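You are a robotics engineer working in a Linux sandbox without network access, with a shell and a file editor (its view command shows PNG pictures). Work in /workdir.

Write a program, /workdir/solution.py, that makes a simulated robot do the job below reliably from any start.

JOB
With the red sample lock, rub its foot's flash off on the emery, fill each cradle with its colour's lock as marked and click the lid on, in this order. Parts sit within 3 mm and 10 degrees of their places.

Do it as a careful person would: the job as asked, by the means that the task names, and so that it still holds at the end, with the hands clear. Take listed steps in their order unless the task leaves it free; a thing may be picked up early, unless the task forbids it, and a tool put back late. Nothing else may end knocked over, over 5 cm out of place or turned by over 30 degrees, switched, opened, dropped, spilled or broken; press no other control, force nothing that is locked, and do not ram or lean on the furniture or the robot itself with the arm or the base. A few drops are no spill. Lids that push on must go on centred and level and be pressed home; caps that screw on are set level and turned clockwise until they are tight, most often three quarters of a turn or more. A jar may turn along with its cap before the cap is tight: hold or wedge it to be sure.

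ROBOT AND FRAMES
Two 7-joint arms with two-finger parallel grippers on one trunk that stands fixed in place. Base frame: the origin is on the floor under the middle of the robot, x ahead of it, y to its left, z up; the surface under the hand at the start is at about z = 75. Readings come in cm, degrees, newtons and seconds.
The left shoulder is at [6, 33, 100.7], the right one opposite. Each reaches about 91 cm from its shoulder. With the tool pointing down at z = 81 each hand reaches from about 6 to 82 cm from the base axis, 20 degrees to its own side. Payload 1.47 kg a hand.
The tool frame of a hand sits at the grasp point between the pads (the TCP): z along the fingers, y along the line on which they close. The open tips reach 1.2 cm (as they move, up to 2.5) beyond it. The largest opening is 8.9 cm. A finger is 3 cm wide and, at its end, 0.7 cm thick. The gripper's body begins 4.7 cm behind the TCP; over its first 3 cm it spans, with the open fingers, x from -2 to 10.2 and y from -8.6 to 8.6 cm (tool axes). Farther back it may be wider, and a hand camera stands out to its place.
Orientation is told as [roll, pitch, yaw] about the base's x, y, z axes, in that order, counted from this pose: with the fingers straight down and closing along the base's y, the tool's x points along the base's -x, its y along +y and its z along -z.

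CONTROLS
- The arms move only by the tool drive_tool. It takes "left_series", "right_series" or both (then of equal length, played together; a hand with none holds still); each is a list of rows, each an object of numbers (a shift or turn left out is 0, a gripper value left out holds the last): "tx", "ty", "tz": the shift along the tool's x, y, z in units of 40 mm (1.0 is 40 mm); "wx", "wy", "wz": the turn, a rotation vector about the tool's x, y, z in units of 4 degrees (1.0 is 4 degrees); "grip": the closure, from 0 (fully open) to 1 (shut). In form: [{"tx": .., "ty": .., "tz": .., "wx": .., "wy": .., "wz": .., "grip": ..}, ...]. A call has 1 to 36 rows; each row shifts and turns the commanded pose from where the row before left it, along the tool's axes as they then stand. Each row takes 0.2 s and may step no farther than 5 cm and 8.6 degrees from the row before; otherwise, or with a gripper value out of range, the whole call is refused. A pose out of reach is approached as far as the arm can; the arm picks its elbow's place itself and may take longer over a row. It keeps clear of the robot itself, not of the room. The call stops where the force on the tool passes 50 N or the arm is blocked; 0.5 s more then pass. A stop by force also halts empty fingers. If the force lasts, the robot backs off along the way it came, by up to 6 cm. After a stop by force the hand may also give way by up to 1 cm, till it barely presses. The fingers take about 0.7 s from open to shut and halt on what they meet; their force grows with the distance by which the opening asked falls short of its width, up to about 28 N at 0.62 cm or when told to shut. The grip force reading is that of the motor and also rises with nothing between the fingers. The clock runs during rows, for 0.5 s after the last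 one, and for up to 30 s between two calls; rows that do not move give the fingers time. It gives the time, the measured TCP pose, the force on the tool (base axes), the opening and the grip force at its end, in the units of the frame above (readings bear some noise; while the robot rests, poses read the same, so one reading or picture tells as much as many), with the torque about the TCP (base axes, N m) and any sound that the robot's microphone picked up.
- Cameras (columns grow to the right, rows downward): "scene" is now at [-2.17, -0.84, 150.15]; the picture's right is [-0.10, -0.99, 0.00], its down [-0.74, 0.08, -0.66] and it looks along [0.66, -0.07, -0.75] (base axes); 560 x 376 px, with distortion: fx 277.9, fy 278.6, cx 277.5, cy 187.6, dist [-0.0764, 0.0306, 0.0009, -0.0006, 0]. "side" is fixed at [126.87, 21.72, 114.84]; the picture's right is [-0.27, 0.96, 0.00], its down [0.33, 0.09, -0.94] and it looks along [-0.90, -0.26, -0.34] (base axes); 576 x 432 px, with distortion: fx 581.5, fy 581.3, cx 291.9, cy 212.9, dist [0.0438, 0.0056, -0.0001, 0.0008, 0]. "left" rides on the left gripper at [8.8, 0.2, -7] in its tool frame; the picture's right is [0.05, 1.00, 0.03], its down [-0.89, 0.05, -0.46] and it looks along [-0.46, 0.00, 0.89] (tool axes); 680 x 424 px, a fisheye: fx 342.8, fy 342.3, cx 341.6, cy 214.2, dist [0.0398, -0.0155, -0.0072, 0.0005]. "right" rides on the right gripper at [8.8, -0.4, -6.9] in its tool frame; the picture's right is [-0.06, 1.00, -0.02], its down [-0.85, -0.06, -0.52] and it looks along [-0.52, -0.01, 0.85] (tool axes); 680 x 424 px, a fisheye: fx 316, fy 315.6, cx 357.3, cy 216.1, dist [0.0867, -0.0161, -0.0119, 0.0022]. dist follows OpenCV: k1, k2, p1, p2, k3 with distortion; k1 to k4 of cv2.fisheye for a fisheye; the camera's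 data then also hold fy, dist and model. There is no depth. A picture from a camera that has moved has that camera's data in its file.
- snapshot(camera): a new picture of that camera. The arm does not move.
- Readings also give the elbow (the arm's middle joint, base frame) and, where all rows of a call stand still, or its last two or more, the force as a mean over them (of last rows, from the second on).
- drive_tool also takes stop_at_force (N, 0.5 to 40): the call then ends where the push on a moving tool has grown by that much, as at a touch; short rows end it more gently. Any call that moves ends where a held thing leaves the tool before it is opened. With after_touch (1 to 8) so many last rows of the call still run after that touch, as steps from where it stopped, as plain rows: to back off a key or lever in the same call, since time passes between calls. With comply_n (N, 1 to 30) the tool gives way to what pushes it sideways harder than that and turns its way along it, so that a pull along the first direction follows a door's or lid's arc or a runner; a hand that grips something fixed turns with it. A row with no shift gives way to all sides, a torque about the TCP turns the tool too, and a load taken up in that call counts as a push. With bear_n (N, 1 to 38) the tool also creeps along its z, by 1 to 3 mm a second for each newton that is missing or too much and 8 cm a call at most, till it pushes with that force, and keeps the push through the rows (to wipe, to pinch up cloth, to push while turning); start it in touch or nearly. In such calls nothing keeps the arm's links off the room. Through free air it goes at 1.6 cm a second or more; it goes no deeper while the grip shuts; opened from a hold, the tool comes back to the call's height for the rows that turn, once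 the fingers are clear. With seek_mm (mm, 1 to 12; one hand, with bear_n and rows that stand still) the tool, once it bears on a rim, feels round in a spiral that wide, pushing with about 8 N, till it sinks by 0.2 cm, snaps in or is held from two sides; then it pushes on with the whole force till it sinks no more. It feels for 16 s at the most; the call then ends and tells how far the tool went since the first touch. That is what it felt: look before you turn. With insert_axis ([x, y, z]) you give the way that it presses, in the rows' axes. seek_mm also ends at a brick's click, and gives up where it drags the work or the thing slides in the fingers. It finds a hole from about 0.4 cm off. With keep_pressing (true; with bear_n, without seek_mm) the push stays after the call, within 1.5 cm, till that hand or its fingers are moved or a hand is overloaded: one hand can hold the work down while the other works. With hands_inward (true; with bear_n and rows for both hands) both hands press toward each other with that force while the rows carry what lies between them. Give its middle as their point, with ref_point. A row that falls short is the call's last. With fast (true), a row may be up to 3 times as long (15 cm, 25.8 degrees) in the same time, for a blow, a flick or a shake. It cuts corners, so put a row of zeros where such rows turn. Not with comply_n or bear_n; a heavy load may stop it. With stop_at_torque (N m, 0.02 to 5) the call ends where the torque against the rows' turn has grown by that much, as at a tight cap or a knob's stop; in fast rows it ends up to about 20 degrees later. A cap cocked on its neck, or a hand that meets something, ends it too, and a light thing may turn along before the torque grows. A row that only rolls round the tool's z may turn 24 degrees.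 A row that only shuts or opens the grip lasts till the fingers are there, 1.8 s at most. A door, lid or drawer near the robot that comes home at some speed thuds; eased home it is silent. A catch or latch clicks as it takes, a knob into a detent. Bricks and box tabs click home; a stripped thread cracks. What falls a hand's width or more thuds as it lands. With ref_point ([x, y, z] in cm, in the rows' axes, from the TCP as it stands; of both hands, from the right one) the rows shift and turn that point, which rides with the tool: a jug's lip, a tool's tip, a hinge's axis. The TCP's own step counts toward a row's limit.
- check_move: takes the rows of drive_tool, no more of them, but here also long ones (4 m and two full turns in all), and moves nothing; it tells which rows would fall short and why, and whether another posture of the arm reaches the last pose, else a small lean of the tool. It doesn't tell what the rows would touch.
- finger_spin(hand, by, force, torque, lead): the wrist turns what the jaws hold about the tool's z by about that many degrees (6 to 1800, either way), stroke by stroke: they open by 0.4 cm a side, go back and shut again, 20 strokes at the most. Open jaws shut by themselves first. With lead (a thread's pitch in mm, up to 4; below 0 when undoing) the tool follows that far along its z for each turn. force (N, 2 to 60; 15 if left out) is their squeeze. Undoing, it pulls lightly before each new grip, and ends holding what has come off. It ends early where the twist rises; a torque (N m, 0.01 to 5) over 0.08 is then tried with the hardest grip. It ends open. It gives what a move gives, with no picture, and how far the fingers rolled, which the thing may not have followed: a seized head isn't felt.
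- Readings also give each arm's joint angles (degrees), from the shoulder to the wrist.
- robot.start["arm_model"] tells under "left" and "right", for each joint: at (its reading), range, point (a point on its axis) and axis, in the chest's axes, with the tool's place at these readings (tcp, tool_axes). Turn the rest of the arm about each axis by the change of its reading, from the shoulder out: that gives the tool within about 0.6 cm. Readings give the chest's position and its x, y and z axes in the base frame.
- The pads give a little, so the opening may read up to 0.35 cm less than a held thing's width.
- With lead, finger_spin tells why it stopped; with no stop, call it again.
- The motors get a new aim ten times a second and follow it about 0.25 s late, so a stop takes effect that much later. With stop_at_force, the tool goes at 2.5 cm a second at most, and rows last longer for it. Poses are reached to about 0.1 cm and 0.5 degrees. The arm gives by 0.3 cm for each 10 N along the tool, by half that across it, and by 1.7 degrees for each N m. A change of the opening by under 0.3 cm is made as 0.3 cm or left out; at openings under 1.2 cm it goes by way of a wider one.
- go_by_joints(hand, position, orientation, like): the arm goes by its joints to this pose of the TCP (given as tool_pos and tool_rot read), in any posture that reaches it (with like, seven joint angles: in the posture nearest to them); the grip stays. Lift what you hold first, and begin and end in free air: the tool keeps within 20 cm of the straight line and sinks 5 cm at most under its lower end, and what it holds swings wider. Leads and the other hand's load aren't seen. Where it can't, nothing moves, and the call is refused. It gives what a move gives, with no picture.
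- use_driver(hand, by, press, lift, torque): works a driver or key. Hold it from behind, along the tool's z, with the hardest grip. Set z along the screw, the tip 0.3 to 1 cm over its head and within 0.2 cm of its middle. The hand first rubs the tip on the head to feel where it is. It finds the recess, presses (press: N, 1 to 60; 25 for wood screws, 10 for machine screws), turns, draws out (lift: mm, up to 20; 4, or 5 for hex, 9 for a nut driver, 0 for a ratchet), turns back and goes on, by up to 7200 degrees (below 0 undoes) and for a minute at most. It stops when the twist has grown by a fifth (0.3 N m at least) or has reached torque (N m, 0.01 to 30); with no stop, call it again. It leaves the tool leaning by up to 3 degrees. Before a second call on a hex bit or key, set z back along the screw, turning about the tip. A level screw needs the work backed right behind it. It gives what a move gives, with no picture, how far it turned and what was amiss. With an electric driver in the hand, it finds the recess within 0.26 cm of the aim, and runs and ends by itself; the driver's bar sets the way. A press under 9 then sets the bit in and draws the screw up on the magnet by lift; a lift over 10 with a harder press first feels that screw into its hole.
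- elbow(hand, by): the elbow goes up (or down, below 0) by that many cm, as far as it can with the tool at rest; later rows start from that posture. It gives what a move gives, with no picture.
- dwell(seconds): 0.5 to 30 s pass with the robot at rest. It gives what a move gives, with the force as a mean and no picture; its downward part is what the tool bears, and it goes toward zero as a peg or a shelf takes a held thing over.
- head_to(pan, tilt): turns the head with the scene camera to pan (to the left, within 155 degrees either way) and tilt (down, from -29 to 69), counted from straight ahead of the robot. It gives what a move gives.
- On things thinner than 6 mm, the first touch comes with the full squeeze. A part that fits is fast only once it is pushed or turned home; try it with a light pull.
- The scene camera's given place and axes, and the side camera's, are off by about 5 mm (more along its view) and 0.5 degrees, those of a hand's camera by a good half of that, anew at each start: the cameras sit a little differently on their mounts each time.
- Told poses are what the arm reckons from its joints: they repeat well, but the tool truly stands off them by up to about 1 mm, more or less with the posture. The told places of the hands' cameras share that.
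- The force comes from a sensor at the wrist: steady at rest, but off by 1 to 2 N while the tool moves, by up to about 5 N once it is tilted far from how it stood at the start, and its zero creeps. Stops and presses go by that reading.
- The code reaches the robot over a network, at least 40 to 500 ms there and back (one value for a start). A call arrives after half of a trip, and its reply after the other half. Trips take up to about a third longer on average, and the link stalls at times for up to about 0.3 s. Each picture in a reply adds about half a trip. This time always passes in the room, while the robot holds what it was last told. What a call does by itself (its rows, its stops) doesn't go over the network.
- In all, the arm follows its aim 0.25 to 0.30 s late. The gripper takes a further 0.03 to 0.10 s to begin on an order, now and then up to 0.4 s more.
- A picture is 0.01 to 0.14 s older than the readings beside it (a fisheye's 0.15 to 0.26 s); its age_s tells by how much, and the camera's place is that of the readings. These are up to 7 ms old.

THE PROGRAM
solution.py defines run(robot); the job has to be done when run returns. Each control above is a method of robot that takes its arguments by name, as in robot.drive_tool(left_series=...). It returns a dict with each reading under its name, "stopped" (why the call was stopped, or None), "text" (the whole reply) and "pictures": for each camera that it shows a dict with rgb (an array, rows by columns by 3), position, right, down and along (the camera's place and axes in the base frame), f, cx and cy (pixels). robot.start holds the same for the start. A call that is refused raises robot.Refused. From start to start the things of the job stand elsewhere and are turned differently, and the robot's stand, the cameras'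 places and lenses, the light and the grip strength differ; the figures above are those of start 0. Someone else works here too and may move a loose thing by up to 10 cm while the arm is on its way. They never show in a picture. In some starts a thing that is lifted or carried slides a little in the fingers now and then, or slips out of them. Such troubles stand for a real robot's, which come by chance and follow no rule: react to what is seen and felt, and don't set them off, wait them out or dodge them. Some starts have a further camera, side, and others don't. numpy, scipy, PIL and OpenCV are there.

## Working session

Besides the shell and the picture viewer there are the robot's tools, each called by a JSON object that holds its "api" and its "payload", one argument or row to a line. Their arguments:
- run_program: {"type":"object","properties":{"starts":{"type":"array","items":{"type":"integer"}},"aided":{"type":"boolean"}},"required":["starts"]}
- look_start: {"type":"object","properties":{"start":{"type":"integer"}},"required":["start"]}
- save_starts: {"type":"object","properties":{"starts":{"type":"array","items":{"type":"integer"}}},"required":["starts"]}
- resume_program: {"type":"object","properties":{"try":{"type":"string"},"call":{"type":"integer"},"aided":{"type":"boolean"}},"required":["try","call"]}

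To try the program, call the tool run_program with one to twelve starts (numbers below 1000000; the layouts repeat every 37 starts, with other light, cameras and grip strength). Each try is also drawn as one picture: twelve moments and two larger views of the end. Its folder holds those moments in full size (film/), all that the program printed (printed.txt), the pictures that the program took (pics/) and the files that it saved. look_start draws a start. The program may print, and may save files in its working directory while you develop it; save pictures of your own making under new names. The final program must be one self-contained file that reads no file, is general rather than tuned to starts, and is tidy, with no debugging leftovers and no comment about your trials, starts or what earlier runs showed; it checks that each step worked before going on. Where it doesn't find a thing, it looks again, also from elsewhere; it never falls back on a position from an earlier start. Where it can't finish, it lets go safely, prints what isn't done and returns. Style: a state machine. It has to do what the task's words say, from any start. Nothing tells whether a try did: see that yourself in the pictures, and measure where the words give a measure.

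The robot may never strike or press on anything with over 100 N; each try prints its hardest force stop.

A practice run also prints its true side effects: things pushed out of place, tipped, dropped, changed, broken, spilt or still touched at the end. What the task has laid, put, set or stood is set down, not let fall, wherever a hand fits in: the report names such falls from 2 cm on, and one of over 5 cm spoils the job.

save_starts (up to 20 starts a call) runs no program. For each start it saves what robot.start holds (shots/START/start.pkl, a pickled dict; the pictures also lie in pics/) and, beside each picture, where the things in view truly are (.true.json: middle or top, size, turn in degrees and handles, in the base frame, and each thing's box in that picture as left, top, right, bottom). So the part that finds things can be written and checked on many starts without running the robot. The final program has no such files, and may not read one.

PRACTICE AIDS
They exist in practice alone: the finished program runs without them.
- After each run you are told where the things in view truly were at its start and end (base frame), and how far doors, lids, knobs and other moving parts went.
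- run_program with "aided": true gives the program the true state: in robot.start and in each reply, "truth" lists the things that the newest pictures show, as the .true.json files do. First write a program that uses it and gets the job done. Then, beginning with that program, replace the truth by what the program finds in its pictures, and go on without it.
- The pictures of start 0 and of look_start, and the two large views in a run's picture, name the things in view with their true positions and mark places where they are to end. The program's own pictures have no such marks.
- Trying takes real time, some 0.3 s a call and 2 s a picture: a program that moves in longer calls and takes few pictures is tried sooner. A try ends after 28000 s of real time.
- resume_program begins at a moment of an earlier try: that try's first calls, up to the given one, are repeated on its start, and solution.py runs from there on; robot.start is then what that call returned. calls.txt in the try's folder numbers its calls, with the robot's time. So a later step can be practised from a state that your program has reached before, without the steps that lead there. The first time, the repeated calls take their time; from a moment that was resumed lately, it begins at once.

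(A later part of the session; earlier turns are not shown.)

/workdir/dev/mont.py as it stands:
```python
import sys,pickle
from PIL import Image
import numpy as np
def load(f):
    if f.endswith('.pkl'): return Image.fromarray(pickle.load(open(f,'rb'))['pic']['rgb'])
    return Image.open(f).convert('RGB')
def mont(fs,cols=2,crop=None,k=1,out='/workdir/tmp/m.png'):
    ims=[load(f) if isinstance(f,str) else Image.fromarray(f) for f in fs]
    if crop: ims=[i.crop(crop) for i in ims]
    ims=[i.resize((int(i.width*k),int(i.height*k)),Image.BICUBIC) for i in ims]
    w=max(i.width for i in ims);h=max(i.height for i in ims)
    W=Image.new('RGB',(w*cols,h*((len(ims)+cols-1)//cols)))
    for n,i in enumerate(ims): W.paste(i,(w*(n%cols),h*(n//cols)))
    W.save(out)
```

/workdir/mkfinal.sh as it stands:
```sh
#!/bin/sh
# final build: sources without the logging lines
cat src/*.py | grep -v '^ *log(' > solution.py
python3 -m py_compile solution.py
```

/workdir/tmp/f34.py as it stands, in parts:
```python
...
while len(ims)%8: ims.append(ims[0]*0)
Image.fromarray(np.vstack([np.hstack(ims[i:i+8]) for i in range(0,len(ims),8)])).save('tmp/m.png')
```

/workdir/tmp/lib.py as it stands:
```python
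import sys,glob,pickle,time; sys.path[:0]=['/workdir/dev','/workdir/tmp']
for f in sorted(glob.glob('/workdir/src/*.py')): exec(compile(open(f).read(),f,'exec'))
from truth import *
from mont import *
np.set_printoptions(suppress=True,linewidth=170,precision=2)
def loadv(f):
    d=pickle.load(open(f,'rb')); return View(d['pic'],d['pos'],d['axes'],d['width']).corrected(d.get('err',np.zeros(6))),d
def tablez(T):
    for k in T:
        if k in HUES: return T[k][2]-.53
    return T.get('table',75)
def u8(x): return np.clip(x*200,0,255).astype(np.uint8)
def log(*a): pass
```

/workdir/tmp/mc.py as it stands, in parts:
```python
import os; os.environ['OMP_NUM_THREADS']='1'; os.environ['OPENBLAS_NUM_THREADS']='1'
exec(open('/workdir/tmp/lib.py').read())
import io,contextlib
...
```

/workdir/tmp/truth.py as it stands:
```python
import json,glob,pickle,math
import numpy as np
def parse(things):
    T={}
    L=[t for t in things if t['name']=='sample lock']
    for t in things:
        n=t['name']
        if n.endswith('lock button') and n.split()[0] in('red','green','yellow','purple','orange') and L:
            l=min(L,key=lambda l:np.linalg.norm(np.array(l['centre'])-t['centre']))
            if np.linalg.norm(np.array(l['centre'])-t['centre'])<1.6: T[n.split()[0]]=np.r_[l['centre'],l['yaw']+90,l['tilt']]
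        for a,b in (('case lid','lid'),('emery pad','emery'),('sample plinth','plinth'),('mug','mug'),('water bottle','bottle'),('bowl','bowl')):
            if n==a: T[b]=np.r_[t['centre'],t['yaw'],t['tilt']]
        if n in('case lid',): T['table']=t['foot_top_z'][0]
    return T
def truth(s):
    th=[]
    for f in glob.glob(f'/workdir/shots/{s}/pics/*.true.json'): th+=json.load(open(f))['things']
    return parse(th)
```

{"api": "run_program", "payload": {
  "starts": [34,0,1,11,28,30],
  "aided": true
}}

```text
start 34: the program ran to its end; ended at 103 s after 49 calls; force stops 0; side effects: none; picture: runs/056_start34/film.png
truly, at the start (base frame, cm): sample lock middle [68.0, 4.2, 76.2], turned -68.0 degrees; sample lock middle [67.2, -8.1, 76.2], turned -154.0 degrees; sample lock middle [61.9, -4.2, 76.2], turned 160.0 degrees; sample lock middle [72.7, -3.2, 76.2], turned -129.0 degrees; sample lock middle [65.4, -1.7, 76.2], turned -66.0 degrees; case lid middle [57.3, -32.2, 77.0], turned -112.0 degrees; yellow lock button middle [61.5, -5.3, 76.2], slid to -0.0 (shut 0.0, open 0.4); lid middle [54.6, -56.2, 96.7], turned 110.0 degrees; mug middle [52.8, -46.0, 80.3], turned 164.0 degrees; green lock button middle [67.7, -9.1, 76.2], slid to -0.0 (shut 0.0, open 0.4); sample plinth middle [71.3, -13.4, 76.6], turned -151.0 degrees; orange lock button middle [66.4, -1.2, 76.2], slid to -0.0 (shut 0.0, open 0.4)
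truly, at the end (base frame, cm): sample lock middle [68.0, 4.2, 76.2], turned -68.0 degrees; sample lock middle [67.2, -8.1, 76.2], turned -154.0 degrees; sample lock middle [61.9, -4.2, 76.2], turned 160.0 degrees; sample lock middle [72.7, -3.2, 76.2], turned -129.0 degrees; sample lock middle [65.4, -1.7, 76.2], turned -66.0 degrees; case lid middle [57.3, -32.2, 77.0], turned -112.0 degrees; lid middle [54.6, -56.2, 96.7], turned 110.0 degrees; water bottle middle [54.6, -56.2, 86.3], turned 110.0 degrees; mug middle [52.8, -46.0, 80.3], turned 164.0 degrees
truly, parts that move: yellow lock button slides from 0 (shut) to 4 (open) mm: -0 at the start, -0 to -0 on the way, -0 at the end; green lock button slides from 0 (shut) to 4 (open) mm: -0 at the start, -0 to -0 on the way, -0 at the end; orange lock button slides from 0 (shut) to 4 (open) mm: -0 at the start, -0 to -0 on the way, -0 at the end; red lock button slides from 0 (shut) to 4 (open) mm: -0 at the start, -0 to -0 on the way, -0 at the end; purple lock button slides from 0 (shut) to 4 (open) mm: -0 at the start, -0 to -0 on the way, -0 at the end; cord lock button slides from 0 (shut) to 4 (open) mm: -0 at the start, -0 to -0 on the way, -0 at the end

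start 0: the program ran to its end; ended at 137 s after 58 calls; force stops 0; side effects: none; picture: runs/056_start0/film.png
truly, at the start (base frame, cm): sample lock middle [72.7, 15.4, 75.5], turned -62.0 degrees; sample lock middle [63.9, -7.4, 75.5], turned -120.0 degrees; sample lock middle [67.3, 3.6, 75.5], turned -180.0 degrees; sample lock middle [70.9, 7.5, 75.5], turned -125.0 degrees; sample lock middle [61.3, 1.8, 75.5], turned -38.0 degrees; case lid middle [53.4, -16.0, 76.3], turned -88.0 degrees; green lock button middle [64.9, -8.0, 75.5], slid to -0.0 (shut 0.0, open 0.4); orange lock button middle [62.0, 2.7, 75.5], slid to -0.0 (shut 0.0, open 0.4); mug middle [55.4, -37.9, 79.7], turned -157.0 degrees; yellow lock button middle [67.3, 2.4, 75.5], slid to -0.0 (shut 0.0, open 0.4); lid middle [64.7, -48.6, 96.0], turned 83.0 degrees; sample plinth middle [75.9, -2.7, 75.9], turned -125.0 degrees; purple lock button middle [71.8, 6.9, 75.5], slid to -0.0 (shut 0.0, open 0.4); cord lock button middle [80.7, -17.2, 75.5], slid to -0.0 (shut 0.0, open 0.4); bowl middle [71.8, -38.8, 77.1], turned 60.0 degrees; water bottle middle [64.7, -48.6, 85.6], turned 83.0 degrees
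truly, at the end (base frame, cm): sample lock middle [72.7, 15.4, 75.5], turned -62.0 degrees; sample lock middle [63.9, -7.4, 75.5], turned -120.0 degrees; sample lock middle [67.3, 3.6, 75.5], turned -180.0 degrees; sample lock middle [70.9, 7.5, 75.5], turned -125.0 degrees; sample lock middle [61.3, 1.8, 75.5], turned -38.0 degrees; case lid middle [53.4, -16.0, 76.3], turned -88.0 degrees; lid middle [64.7, -48.6, 96.0], turned 83.0 degrees; mug middle [55.4, -37.9, 79.7], turned -157.0 degrees; water bottle middle [64.7, -48.6, 85.6], turned 83.0 degrees
truly, parts that move: green lock button slides from 0 (shut) to 4 (open) mm: -0 at the start, -0 to -0 on the way, -0 at the end; orange lock button slides from 0 (shut) to 4 (open) mm: -0 at the start, -0 to -0 on the way, -0 at the end; yellow lock button slides from 0 (shut) to 4 (open) mm: -0 at the start, -0 to -0 on the way, -0 at the end; purple lock button slides from 0 (shut) to 4 (open) mm: -0 at the start, -0 to -0 on the way, -0 at the end; cord lock button slides from 0 (shut) to 4 (open) mm: -0 at the start, -0 to -0 on the way, -0 at the end; red lock button slides from 0 (shut) to 4 (open) mm: -0 at the start, -0 to -0 on the way, -0 at the end

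start 1: the program ran to its end; ended at 185 s after 71 calls; force stops 0; side effects: none; picture: runs/056_start1/film.png
truly, at the start (base frame, cm): sample lock middle [42.9, 54.8, 74.8], turned -38.0 degrees; sample lock middle [41.2, 43.3, 74.8], turned -103.0 degrees; sample lock middle [38.6, 25.3, 74.8], turned -125.0 degrees; sample lock middle [42.9, 38.2, 74.8], turned -122.0 degrees; sample lock middle [43.0, 28.0, 74.8], turned -26.0 degrees; case lid middle [38.3, 14.0, 75.6], turned -57.0 degrees; lid middle [73.3, -3.1, 95.2], turned 103.0 degrees; mug middle [61.7, 0.8, 79.1], turned -171.0 degrees; water bottle middle [73.3, -3.1, 84.9], turned 103.0 degrees; bowl middle [71.4, 11.9, 76.4], turned 107.0 degrees; red lock button middle [43.6, 55.7, 74.8], slid to -0.0 (shut 0.0, open 0.4); green lock button middle [42.4, 43.1, 74.8], slid to -0.0 (shut 0.0, open 0.4); emery pad middle [52.0, 57.2, 74.9], turned -91.0 degrees; purple lock button middle [43.9, 37.6, 74.8], slid to -0.0 (shut 0.0, open 0.4); sample plinth middle [49.9, 39.5, 75.2], turned -81.0 degrees; cord lock middle [74.3, 20.9, 74.8], turned -179.0 degrees
truly, at the end (base frame, cm): sample lock middle [42.9, 54.8, 74.8], turned -38.0 degrees; sample lock middle [41.2, 43.3, 74.8], turned -103.0 degrees; sample lock middle [38.6, 25.3, 74.8], turned -125.0 degrees; sample lock middle [42.9, 38.2, 74.8], turned -122.0 degrees; sample lock middle [43.0, 28.0, 74.8], turned -26.0 degrees; case lid middle [38.3, 14.0, 75.6], turned -57.0 degrees; green lock button middle [42.4, 43.1, 74.8], slid to -0.0 (shut 0.0, open 0.4); purple lock button middle [43.9, 37.6, 74.8], slid to -0.0 (shut 0.0, open 0.4); red lock button middle [43.6, 55.7, 74.8], slid to -0.0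 (shut 0.0, open 0.4); sample plinth middle [49.9, 39.5, 75.2], turned -81.0 degrees; orange lock button middle [43.5, 29.0, 74.8], slid to -0.0 (shut 0.0, open 0.4); yellow lock button middle [39.5, 24.7, 74.8], slid to -0.0 (shut 0.0, open 0.4); emery pad middle [52.0, 57.2, 74.9], turned -91.0 degrees; springless cord lock middle [61.2, 46.4, 74.8], turned 64.0 degrees
truly, parts that move: red lock button slides from 0 (shut) to 4 (open) mm: -0 at the start, -0 to -0 on the way, -0 at the end; green lock button slides from 0 (shut) to 4 (open) mm: -0 at the start, -0 to -0 on the way, -0 at the end; purple lock button slides from 0 (shut) to 4 (open) mm: -0 at the start, -0 to -0 on the way, -0 at the end; yellow lock button slides from 0 (shut) to 4 (open) mm: -0 at the start, -0 to -0 on the way, -0 at the end; orange lock button slides from 0 (shut) to 4 (open) mm: -0 at the start, -0 to -0 on the way, -0 at the end; cord lock button slides from 0 (shut) to 4 (open) mm: -0 at the start, -0 to -0 on the way, -0 at the end

start 11: the program ran to its end; ended at 122 s after 48 calls; force stops 0; side effects: none; picture: runs/056_start11/film.png
truly, at the start (base frame, cm): sample lock middle [71.9, 24.0, 74.6], turned -58.0 degrees; sample lock middle [65.8, 9.9, 74.6], turned -88.0 degrees; sample lock middle [59.6, 1.8, 74.6], turned 155.0 degrees; sample lock middle [73.2, 18.6, 74.6], turned -121.0 degrees; sample lock middle [68.9, 13.5, 74.6], turned -27.0 degrees; case lid middle [55.5, -10.8, 75.4], turned -30.0 degrees; yellow lock button middle [59.1, 0.7, 74.6], slid to -0.0 (shut 0.0, open 0.4); orange lock button middle [69.4, 14.5, 74.6], slid to -0.0 (shut 0.0, open 0.4); green lock button middle [66.9, 9.9, 74.6], slid to -0.0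 (shut 0.0, open 0.4); red lock button middle [72.9, 24.6, 74.6], slid to -0.0 (shut 0.0, open 0.4); mug middle [57.0, -34.4, 78.7], turned -145.0 degrees; purple lock button middle [74.1, 18.0, 74.6], slid to -0.0 (shut 0.0, open 0.4); lid middle [64.2, -42.4, 95.0], turned 99.0 degrees; sample plinth middle [73.4, 4.4, 75.0], turned -123.0 degrees; cord lock button middle [79.5, -9.9, 74.6], slid to -0.0 (shut 0.0, open 0.4); water bottle middle [64.2, -42.4, 84.7], turned 99.0 degrees
truly, at the end (base frame, cm): sample lock middle [71.9, 24.0, 74.6], turned -58.0 degrees; sample lock middle [65.8, 9.9, 74.6], turned -88.0 degrees; sample lock middle [59.6, 1.8, 74.6], turned 155.0 degrees; sample lock middle [73.2, 18.6, 74.6], turned -121.0 degrees; sample lock middle [68.9, 13.5, 74.6], turned -27.0 degrees; case lid middle [55.5, -10.8, 75.4], turned -30.0 degrees; lid middle [64.2, -42.4, 95.0], turned 99.0 degrees; mug middle [57.0, -34.4, 78.7], turned -145.0 degrees; water bottle middle [64.2, -42.4, 84.7], turned 99.0 degrees
truly, parts that move: yellow lock button slides from 0 (shut) to 4 (open) mm: -0 at the start, -0 to -0 on the way, -0 at the end; orange lock button slides from 0 (shut) to 4 (open) mm: -0 at the start, -0 to -0 on the way, -0 at the end; green lock button slides from 0 (shut) to 4 (open) mm: -0 at the start, -0 to -0 on the way, -0 at the end; red lock button slides from 0 (shut) to 4 (open) mm: -0 at the start, -0 to -0 on the way, -0 at the end; purple lock button slides from 0 (shut) to 4 (open) mm: -0 at the start, -0 to -0 on the way, -0 at the end; cord lock button slides from 0 (shut) to 4 (open) mm: -0 at the start, -0 to -0 on the way, -0 at the end

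start 28: the program ran to its end; ended at 90 s after 44 calls; force stops 0; side effects: none; picture: runs/056_start28/film.png
truly, at the start (base frame, cm): sample lock middle [74.3, -2.2, 76.4], turned -105.0 degrees; sample lock middle [54.9, -16.7, 76.4], turned -134.0 degrees; sample lock middle [48.3, -16.6, 76.4], turned 162.0 degrees; sample lock middle [53.7, -8.3, 76.4], turned -153.0 degrees; sample lock middle [64.4, -8.8, 76.4], turned -74.0 degrees; case lid middle [53.6, -29.1, 77.2], turned 145.0 degrees; yellow lock button middle [47.9, -17.7, 76.4], slid to -0.0 (shut 0.0, open 0.4); green lock button middle [55.8, -17.5, 76.4], slid to -0.0 (shut 0.0, open 0.4); purple lock button middle [54.2, -9.3, 76.4], slid to -0.0 (shut 0.0, open 0.4); sample plinth middle [66.5, -15.3, 76.8], turned -177.0 degrees; orange lock button middle [65.5, -8.5, 76.4], slid to -0.0 (shut 0.0, open 0.4); mug middle [43.0, -52.2, 80.4], turned 155.0 degrees; cord lock button middle [72.2, -30.7, 76.4], slid to -0.0 (shut 0.0, open 0.4); lid middle [53.2, -61.7, 96.8], turned 71.0 degrees; cord lock middle [73.3, -30.8, 76.4], turned -5.0 degrees; bowl middle [61.1, -51.3, 78.1], turned 71.0 degrees
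truly, at the end (base frame, cm): sample lock middle [74.3, -2.2, 76.4], turned -105.0 degrees; sample lock middle [54.9, -16.7, 76.4], turned -134.0 degrees; sample lock middle [48.3, -16.6, 76.4], turned 162.0 degrees; sample lock middle [53.7, -8.3, 76.4], turned -153.0 degrees; sample lock middle [64.4, -8.8, 76.4], turned -74.0 degrees; case lid middle [53.6, -29.1, 77.2], turned 145.0 degrees; lid middle [53.2, -61.7, 96.8], turned 71.0 degrees; mug middle [43.0, -52.2, 80.4], turned 155.0 degrees; water bottle middle [53.2, -61.7, 86.5], turned 71.0 degrees; bowl middle [61.1, -51.3, 78.1], turned 71.0 degrees
truly, parts that move: yellow lock button slides from 0 (shut) to 4 (open) mm: -0 at the start, -0 to -0 on the way, -0 at the end; green lock button slides from 0 (shut) to 4 (open) mm: -0 at the start, -0 to -0 on the way, -0 at the end; purple lock button slides from 0 (shut) to 4 (open) mm: -0 at the start, -0 to -0 on the way, -0 at the end; orange lock button slides from 0 (shut) to 4 (open) mm: -0 at the start, -0 to -0 on the way, -0 at the end; cord lock button slides from 0 (shut) to 4 (open) mm: -0 at the start, -0 to -0 on the way, -0 at the end; red lock button slides from 0 (shut) to 4 (open) mm: -0 at the start, -0 to -0 on the way, -0 at the end

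start 30: the program ran to its end; ended at 134 s after 51 calls; force stops 0; side effects: none; picture: runs/056_start30/film.png
truly, at the start (base frame, cm): sample lock middle [39.4, 52.7, 76.3], turned -1.0 degrees; sample lock middle [34.1, 36.6, 76.3], turned -84.0 degrees; sample lock middle [35.3, 25.7, 76.3], turned -130.0 degrees; sample lock middle [40.3, 40.1, 76.3], turned -118.0 degrees; sample lock middle [41.4, 30.0, 76.3], turned 9.0 degrees; case lid middle [46.8, 16.5, 77.1], turned 109.0 degrees; lid middle [73.2, 1.6, 96.7], turned 123.0 degrees; mug middle [62.7, -1.1, 80.5], turned -90.0 degrees; green lock button middle [35.2, 36.8, 76.3], slid to -0.0 (shut 0.0, open 0.4); purple lock button middle [41.3, 39.6, 76.3], slid to -0.0 (shut 0.0, open 0.4); red lock button middle [39.5, 53.9, 76.3], slid to -0.0 (shut 0.0, open 0.4); yellow lock button middle [36.2, 24.9, 76.3], slid to -0.0 (shut 0.0, open 0.4); orange lock button middle [41.2, 31.2, 76.3], slid to -0.0 (shut 0.0, open 0.4); sample plinth middle [47.6, 41.9, 76.7], turned -49.0 degrees; water bottle middle [73.2, 1.6, 86.4], turned 123.0 degrees; bowl middle [69.0, 15.4, 78.0], turned 62.0 degrees
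truly, at the end (base frame, cm): sample lock middle [39.4, 52.7, 76.3], turned -1.0 degrees; sample lock middle [34.1, 36.6, 76.3], turned -84.0 degrees; sample lock middle [35.3, 25.7, 76.3], turned -130.0 degrees; sample lock middle [40.3, 40.1, 76.3], turned -118.0 degrees; sample lock middle [41.4, 30.0, 76.3], turned 9.0 degrees; case lid middle [46.8, 16.5, 77.1], turned 109.0 degrees; green lock button middle [35.2, 36.8, 76.3], slid to -0.0 (shut 0.0, open 0.4); purple lock button middle [41.3, 39.6, 76.3], slid to -0.0 (shut 0.0, open 0.4); red lock button middle [39.5, 53.9, 76.3], slid to -0.0 (shut 0.0, open 0.4); orange lock button middle [41.2, 31.2, 76.3], slid to -0.0 (shut 0.0, open 0.4); sample plinth middle [47.6, 41.9, 76.7], turned -49.0 degrees; yellow lock button middle [36.2, 24.9, 76.3], slid to -0.0 (shut 0.0, open 0.4); emery pad middle [50.3, 58.0, 76.4], turned -115.0 degrees; springless cord lock middle [58.6, 50.2, 76.3], turned 67.0 degrees; cord lock button middle [59.0, 51.3, 76.3], slid to -0.0 (shut 0.0, open 0.4); cord lock button middle [60.6, 46.8, 76.3], slid to -0.0 (shut 0.0, open 0.4)
truly, parts that move: green lock button slides from 0 (shut) to 4 (open) mm: -0 at the start, -0 to -0 on the way, -0 at the end; purple lock button slides from 0 (shut) to 4 (open) mm: -0 at the start, -0 to -0 on the way, -0 at the end; red lock button slides from 0 (shut) to 4 (open) mm: -0 at the start, -0 to -0 on the way, -0 at the end; yellow lock button slides from 0 (shut) to 4 (open) mm: -0 at the start, -0 to -0 on the way, -0 at the end; orange lock button slides from 0 (shut) to 4 (open) mm: -0 at the start, -0 to -0 on the way, -0 at the end; cord lock button slides from 0 (shut) to 4 (open) mm: -0 at the start, -0 to -0 on the way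, -0 at the end
```

```bash
cd /workdir && ./mkfinal.sh; for d in runs/056_*; do echo == $d; cat $d/printed.txt; grep -E "centre|calib|handover|flash|SETBACK" $d/log.txt | cut -c1-130 | tr '\n' ';'; echo; done
```

```text
== runs/056_start0
#-1 centre [64.60 -0.42 75.00];#1 calib left [-0.14 0.15 -0.06 0.00 0.12 0.15] 0.69;#13 flash 0.32 0.58 [-9.99 -0.25 10.69];#15 flash 0.19 0.64 [-9.62 -2.92 10.64];#17 flash 0.39 0.71 [-9.87 2.23 10.65];
== runs/056_start1
#-1 centre [40.59 33.57 75.00];#1 calib left [0.08 0.18 0.32 0.10 -0.01 0.03] 0.75;#16 flash 0.21 0.68 [-8.69 1.07 10.21];#18 flash 0.27 0.61 [-8.17 -3.38 10.26];#20 flash 0.22 0.55 [-8.70 1.20 10.27];
== runs/056_start11
#-1 centre [61.84 4.46 75.00];#1 calib left [-0.23 0.08 -0.12 0.04 -0.07 0.01] 0.66;#9 flash 0.31 0.72 [-9.80 0.46 10.52];#11 flash 0.44 0.77 [-10.31 -4.37 10.51];#13 flash 0.46 0.78 [-9.38 2.92 10.50];
== runs/056_start28
#-1 centre [56.74 -13.39 75.00];#1 calib left [0.01 0.19 0.50 0.07 0.05 0.04] 0.67;#9 flash 0.20 0.71 [-10.52 -1.14 10.05];#11 flash 0.27 0.77 [-9.89 -3.74 10.01];#13 flash 0.35 0.77 [-9.64 4.36 9.89];
== runs/056_start30
#-1 centre [38.89 36.55 75.00];#1 calib left [-0.14 0.27 -0.15 0.02 0.08 0.14] 0.71;#10 flash 0.39 0.77 [-12.21 -0.32 10.46];#12 flash 0.40 0.85 [-11.50 -3.47 10.51];#14 flash 0.55 0.65 [-8.29 1.98 10.52];
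== runs/056_start34
#-1 centre [62.69 -10.62 75.00];#1 calib left [0.38 -0.18 0.72 0.06 0.01 -0.17] 0.80;#9 flash 0.39 0.68 [-10.09 -0.36 9.64];#11 flash 0.39 0.65 [-8.07 -3.28 9.69];#13 flash 0.69 0.76 [-8.02 3.52 9.73];
```

```bash
cd /workdir && for d in runs/056_* runs/055_* runs/053_*; do echo == $d $(ls $d | grep pkl | head -16 | sed 's/.pkl//; s/^[0-9]*_//' | uniq -c | tr -s ' ' | tr '\n' ' '); grep -E "block|hues" $d/log.txt | head -9 | awk '{printf "%s %s %s %s; ", $1,$2,$3,$NF}'; echo; done
```

```text
== runs/056_start0 2 calibrate-use 2 wide_looks-locate 1 locate-read_plinth 4 wide_looks-find_locks 2 wide_looks-locate 1 locate-survey 1 locate-inspect 1 inspect-rub 1 locate-inspect 1 inspect-rub
#5 block emery 0.79; #5 block lid 0.56; #6 block lid 0.35; #7 block lid 0.27; #8 block lid 0.46; #8 hues [2.28 5; #9 block lid 0.23; #10 block lid 0.96; #11 block lid 0.91; 
== runs/056_start1 2 calibrate-use 3 wide_looks-locate 1 locate-read_plinth 2 wide_looks-find_locks 4 wide_looks-locate 1 locate-survey 1 wide_looks-locate 1 locate-survey 1 locate-inspect
#6 block emery 0.29; #6 block lid 0.27; #7 block emery 0.29; #7 block lid 0.30; #7 hues [358.56 5; #8 block lid 0.26; #9 block lid 0.28; #10 block lid 0.23; #11 block lid 0.94; 
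== runs/056_start11 2 calibrate-use 1 wide_looks-locate 1 locate-read_plinth 2 wide_looks-find_locks 1 wide_looks-locate 1 locate-survey 1 locate-inspect 1 inspect-rub 1 locate-inspect 1 inspect-rub 1 locate-inspect 1 inspect-rub
#4 block lid 0.38; #4 block emery 0.47; #5 block lid 0.69; #5 block emery 0.55; #5 hues [6.14 5; #6 block emery 0.77; #7 block emery 0.80; 
== runs/056_start28 2 calibrate-use 2 wide_looks-locate 1 locate-read_plinth 1 wide_looks-find_locks 1 wide_looks-locate 1 locate-survey 1 locate-inspect 1 inspect-rub 1 locate-inspect 1 inspect-rub 1 locate-inspect 1 inspect-rub
#5 block emery 0.88; #5 block lid 0.28; #5 hues [358.74 5; #6 block lid 0.95; #7 block lid 0.91; 
== runs/056_start30 2 calibrate-use 2 wide_looks-locate 1 locate-read_plinth 4 wide_looks-find_locks 1 locate-inspect 1 inspect-rub 1 locate-inspect 1 inspect-rub 1 locate-inspect 1 inspect-rub
#5 block emery 0.28; #5 block lid 0.34; #6 block emery 0.20; #6 block lid 0.34; #7 block emery 0.23; #7 block lid 0.39; #8 block emery 0.89; #8 block lid 0.95; #8 hues [359.65 6; 
== runs/056_start34 2 calibrate-use 2 wide_looks-locate 1 locate-read_plinth 3 wide_looks-find_locks 1 locate-inspect 1 inspect-rub 1 locate-inspect 1 inspect-rub 1 locate-inspect 1 inspect-rub
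#5 block emery 0.90; #5 block lid 0.80; #7 hues [5.13 5; 
== runs/055_start27 4 calibrate-use 1 wide_looks-locate 1 locate-read_plinth 1 wide_looks-find_locks 1 locate-rub 1 locate-take 1 take-rub 1 rub-<module> 1 locate-inspect 1 inspect-<module> 1 locate-rub 1 locate-take 1 take-rub
#6 block lid 0.94; #6 block emery 0.68; #6 hues [7.72 5; #7 block emery 0.94; #13 block emery 0.92; #19 block emery 0.91; #60 block lid 0.95; 
== runs/055_start29 2 calibrate-use 1 wide_looks-locate 1 locate-read_plinth 4 wide_looks-find_locks 1 locate-rub 1 locate-take 1 take-rub 1 rub-<module> 1 locate-inspect 1 inspect-<module> 1 locate-rub 1 locate-take
#4 block emery 0.45; #4 block lid 0.34; #5 block emery 0.25; #5 block lid 0.27; #6 block emery 0.19; #6 block lid 0.27; #7 block emery 0.88; #7 block lid 0.61; #7 hues [350.77 5; 
== runs/055_start31 2 calibrate-use 1 wide_looks-locate 1 locate-read_plinth 4 wide_looks-find_locks 1 locate-rub 1 locate-take 1 take-rub 1 rub-<module> 1 locate-inspect 1 inspect-<module> 1 locate-rub 1 locate-take
#4 block emery 0.91; #4 block lid 0.39; #5 block lid 0.40; #6 block lid 0.96; #7 hues [357.97 5; #8 block emery 0.94; #14 block emery 0.94; #58 block lid 0.93; 
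== runs/055_start33 2 calibrate-use 2 wide_looks-locate 1 locate-read_plinth 4 wide_looks-find_locks 1 locate-rub 1 wide_looks-locate 1 locate-rub 1 wide_looks-locate 1 locate-rub 1 locate-take 1 take-rub
#5 block emery 0.80; #5 block lid 0.19; #6 block lid 0.19; #7 block lid 0.36; #8 block lid 0.74; #8 hues [3.42 5; #9 block emery 0.71; #10 block emery 0.70; #11 block emery 0.72; 
== runs/053_start25 2 calibrate-use 2 wide_looks-locate 1 locate-read_plinth 3 wide_looks-find_locks 2 calibrate-use 1 locate-rub 1 locate-take 1 take-rub 1 locate-take 1 take-rub 1 rub-<module>
#5 block emery 0.38; #5 block lid 0.93; #6 block emery 0.87; #7 hues [357.19 5; #10 block emery 0.95; #18 block emery 0.96; #59 block lid 0.11; #60 block lid 0.94; #61 block lid 0.91; 
== runs/053_start34 2 calibrate-use 2 wide_looks-locate 1 locate-read_plinth 3 wide_looks-find_locks 1 locate-rub 1 locate-take 1 take-rub 1 locate-take 2 calibrate-use 1 take-rub 1 rub-<module>
#5 block emery 0.85; #5 block lid 0.79; #7 hues [5.22 5; #8 block emery 0.89; #18 block emery 0.93; #60 block lid 0.91; 
== runs/053_start35 2 calibrate-use 2 wide_looks-locate 1 locate-read_plinth 1 wide_looks-find_locks 6 wide_looks-locate 1 locate-survey 1 locate-rub 1 locate-take 1 take-rub
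#5 block lid 0.87; #5 block emery 0.36; #5 hues [3.75 5; #6 block emery 0.33; #7 block emery 0.43; #8 block emery 0.17; #9 block emery 0.34; #10 block emery 0.49; #11 block emery 0.86; 
```

```bash
cd /workdir && cat > tmp/wl.py <<'EOF'
exec(open('/workdir/tmp/lib.py').read())
from PIL import Image
ims=[]
for a in sys.argv[1:]:
    d,r=a.split(':'); lo,hi=map(int,r.split('-'))
    for f in sorted(glob.glob(f'runs/{d}/*.pkl'))[lo:hi+1]:
        dd=pickle.load(open(f,'rb')); im=cv2.resize(np.array(dd['pic']['rgb'],np.uint8),(340,212),interpolation=cv2.INTER_AREA)
        cv2.putText(im,d[9:]+' '+f.split('/')[-1][:22],(3,14),0,.45,(255,0,0),1); ims.append(im)
while len(ims)%4: ims.append(ims[0]*0)
Image.fromarray(np.vstack([np.hstack(ims[i:i+4]) for i in range(0,len(ims),4)])).save('tmp/m.png')
EOF
python3 tmp/wl.py 056_start1:2-13 053_start35:5-12 055_start33:9-12; grep -E "emery" runs/055_start33/log.txt | head -30
```

```text
#5 block emery [85.18 -0.34 75.10 144.00] 0.80
#9 block emery [84.13 1.29 74.98 144.00] 0.71
#9 fit emery [84.30 0.50 74.98 141.81] 0.25
#10 block emery [85.07 0.79 74.98 140.00] 0.70
#11 block emery [84.25 1.31 74.98 144.00] 0.72
#11 fit emery [83.86 0.87 74.98 141.81] 0.26
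#12 block emery [85.32 -0.22 74.98 140.00] 0.79
#13 block emery [85.36 -0.20 74.98 144.00] 0.81
#13 fit emery [85.11 -0.26 74.98 141.97] 0.72
#16 second emery [-0.06 0.09 0.00 0.18] 0.64
#19 block emery [85.24 -0.17 74.98 144.00] 0.77
#19 fit emery [85.12 -0.28 74.98 141.82] 0.74
#22 second emery [0.01 0.07 0.00 0.20] 0.76
#25 block emery [85.36 -0.12 74.98 140.00] 0.70
#25 fit emery [85.13 -0.26 74.98 141.90] 0.74
#28 second emery [-0.02 0.05 0.00 0.32] 0.76
#31 block emery [85.39 -0.20 74.98 140.00] 0.72
#31 fit emery [85.13 -0.28 74.98 141.87] 0.75
#34 second emery [-0.01 0.09 0.00 0.30] 0.72
#37 block emery [85.40 -0.33 74.98 144.00] 0.75
#37 fit emery [85.11 -0.25 74.98 141.87] 0.74
#40 second emery [0.01 0.06 0.00 0.34] 0.67
#43 block emery [85.33 -0.40 74.98 144.00] 0.70
#43 fit emery [85.12 -0.30 74.98 141.87] 0.75
#46 second emery [0.02 0.09 0.00 0.37] 0.72
#49 block emery [85.44 -0.39 74.98 144.00] 0.72
#49 fit emery [85.17 -0.27 74.98 141.86] 0.75
#52 second emery [-0.02 0.07 0.00 0.39] 0.73
#55 block emery [85.41 -0.21 74.98 140.00] 0.74
#55 fit emery [85.15 -0.27 74.98 141.95] 0.75
```

View /workdir/tmp/m.png

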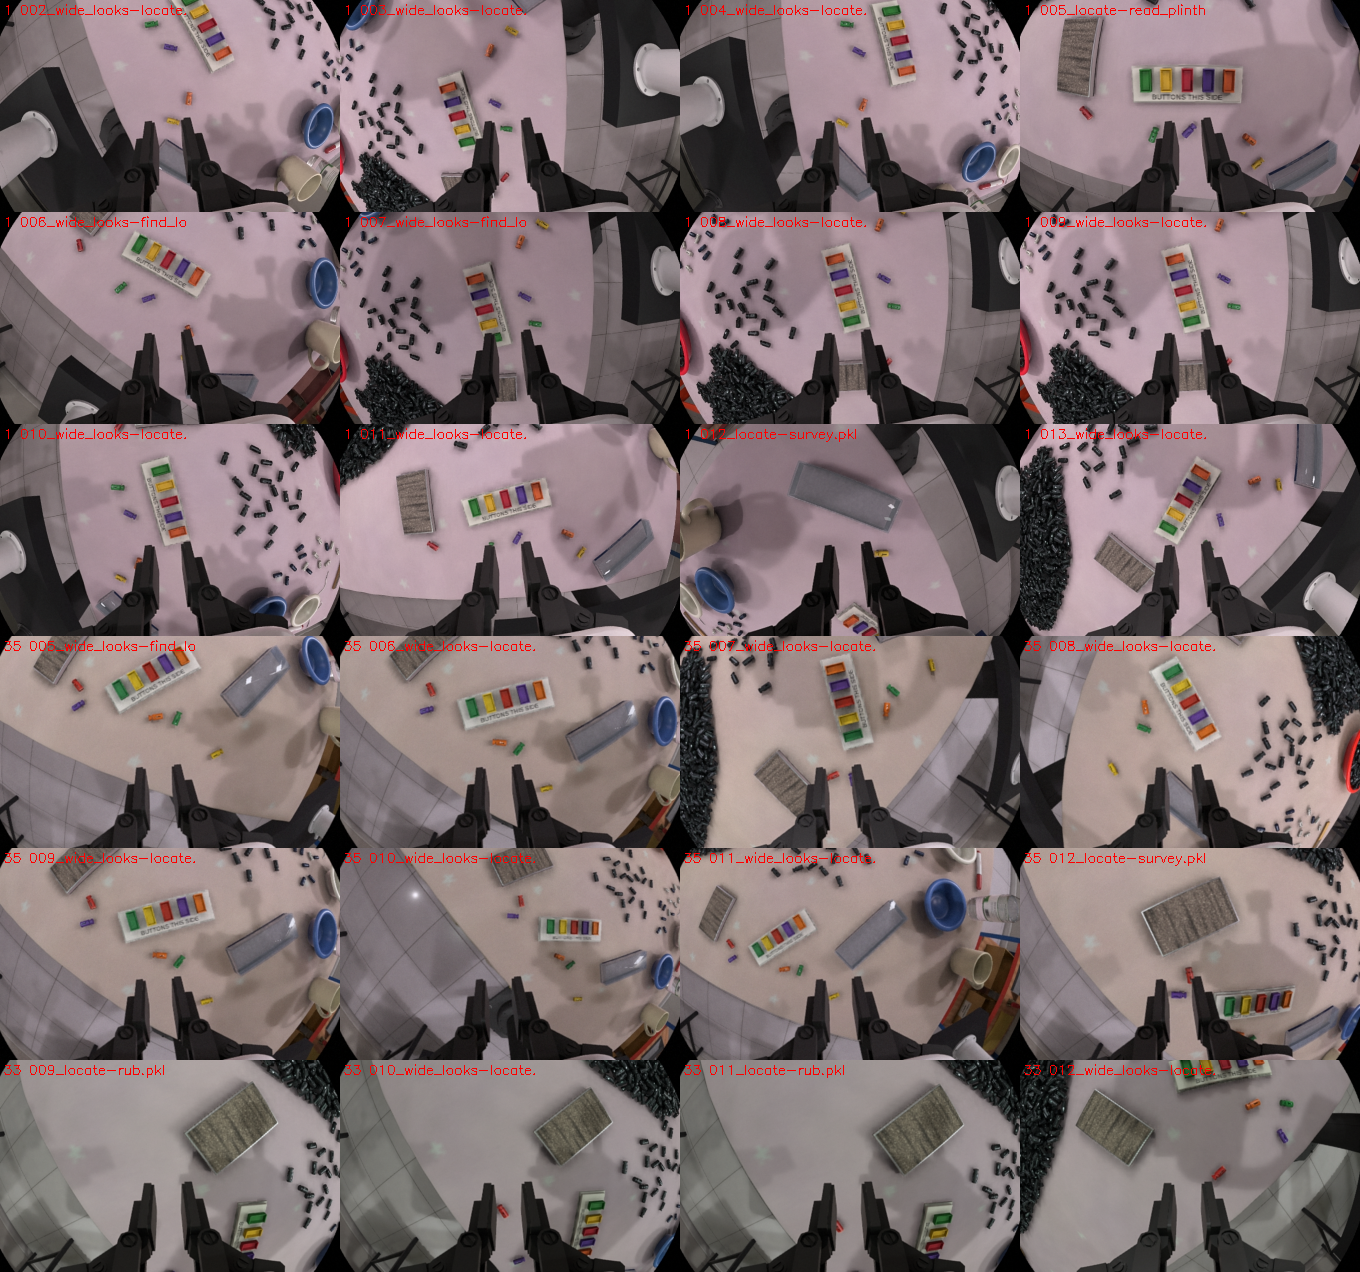

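```bash
cd /workdir && ./mkfinal.sh && awk 'length>120{print FILENAME": "FNR}' solution.py; python3 -m pyflakes solution.py 2>/dev/null; grep -n -E "log\(|pickle|open\(|truth" solution.py; md5sum solution.py; ls runs | sed 's/.*start//' | sort -n | uniq | tail -3; (nohup python3 tmp/mc.py 0 37 > tmp/mc.txt 2>&1 &)
```

```text
280:    shade = np.log(np.clip(cv2.GaussianBlur(plan.rgb, (0, 0), 0.8), 0.15, 1.2))
349:    shade = np.log(rgb.max(2) + 0.1) * seen.all()
cad4b5dc35cbaf04f92c02c8f982a2f1  solution.py
168
169
172
```

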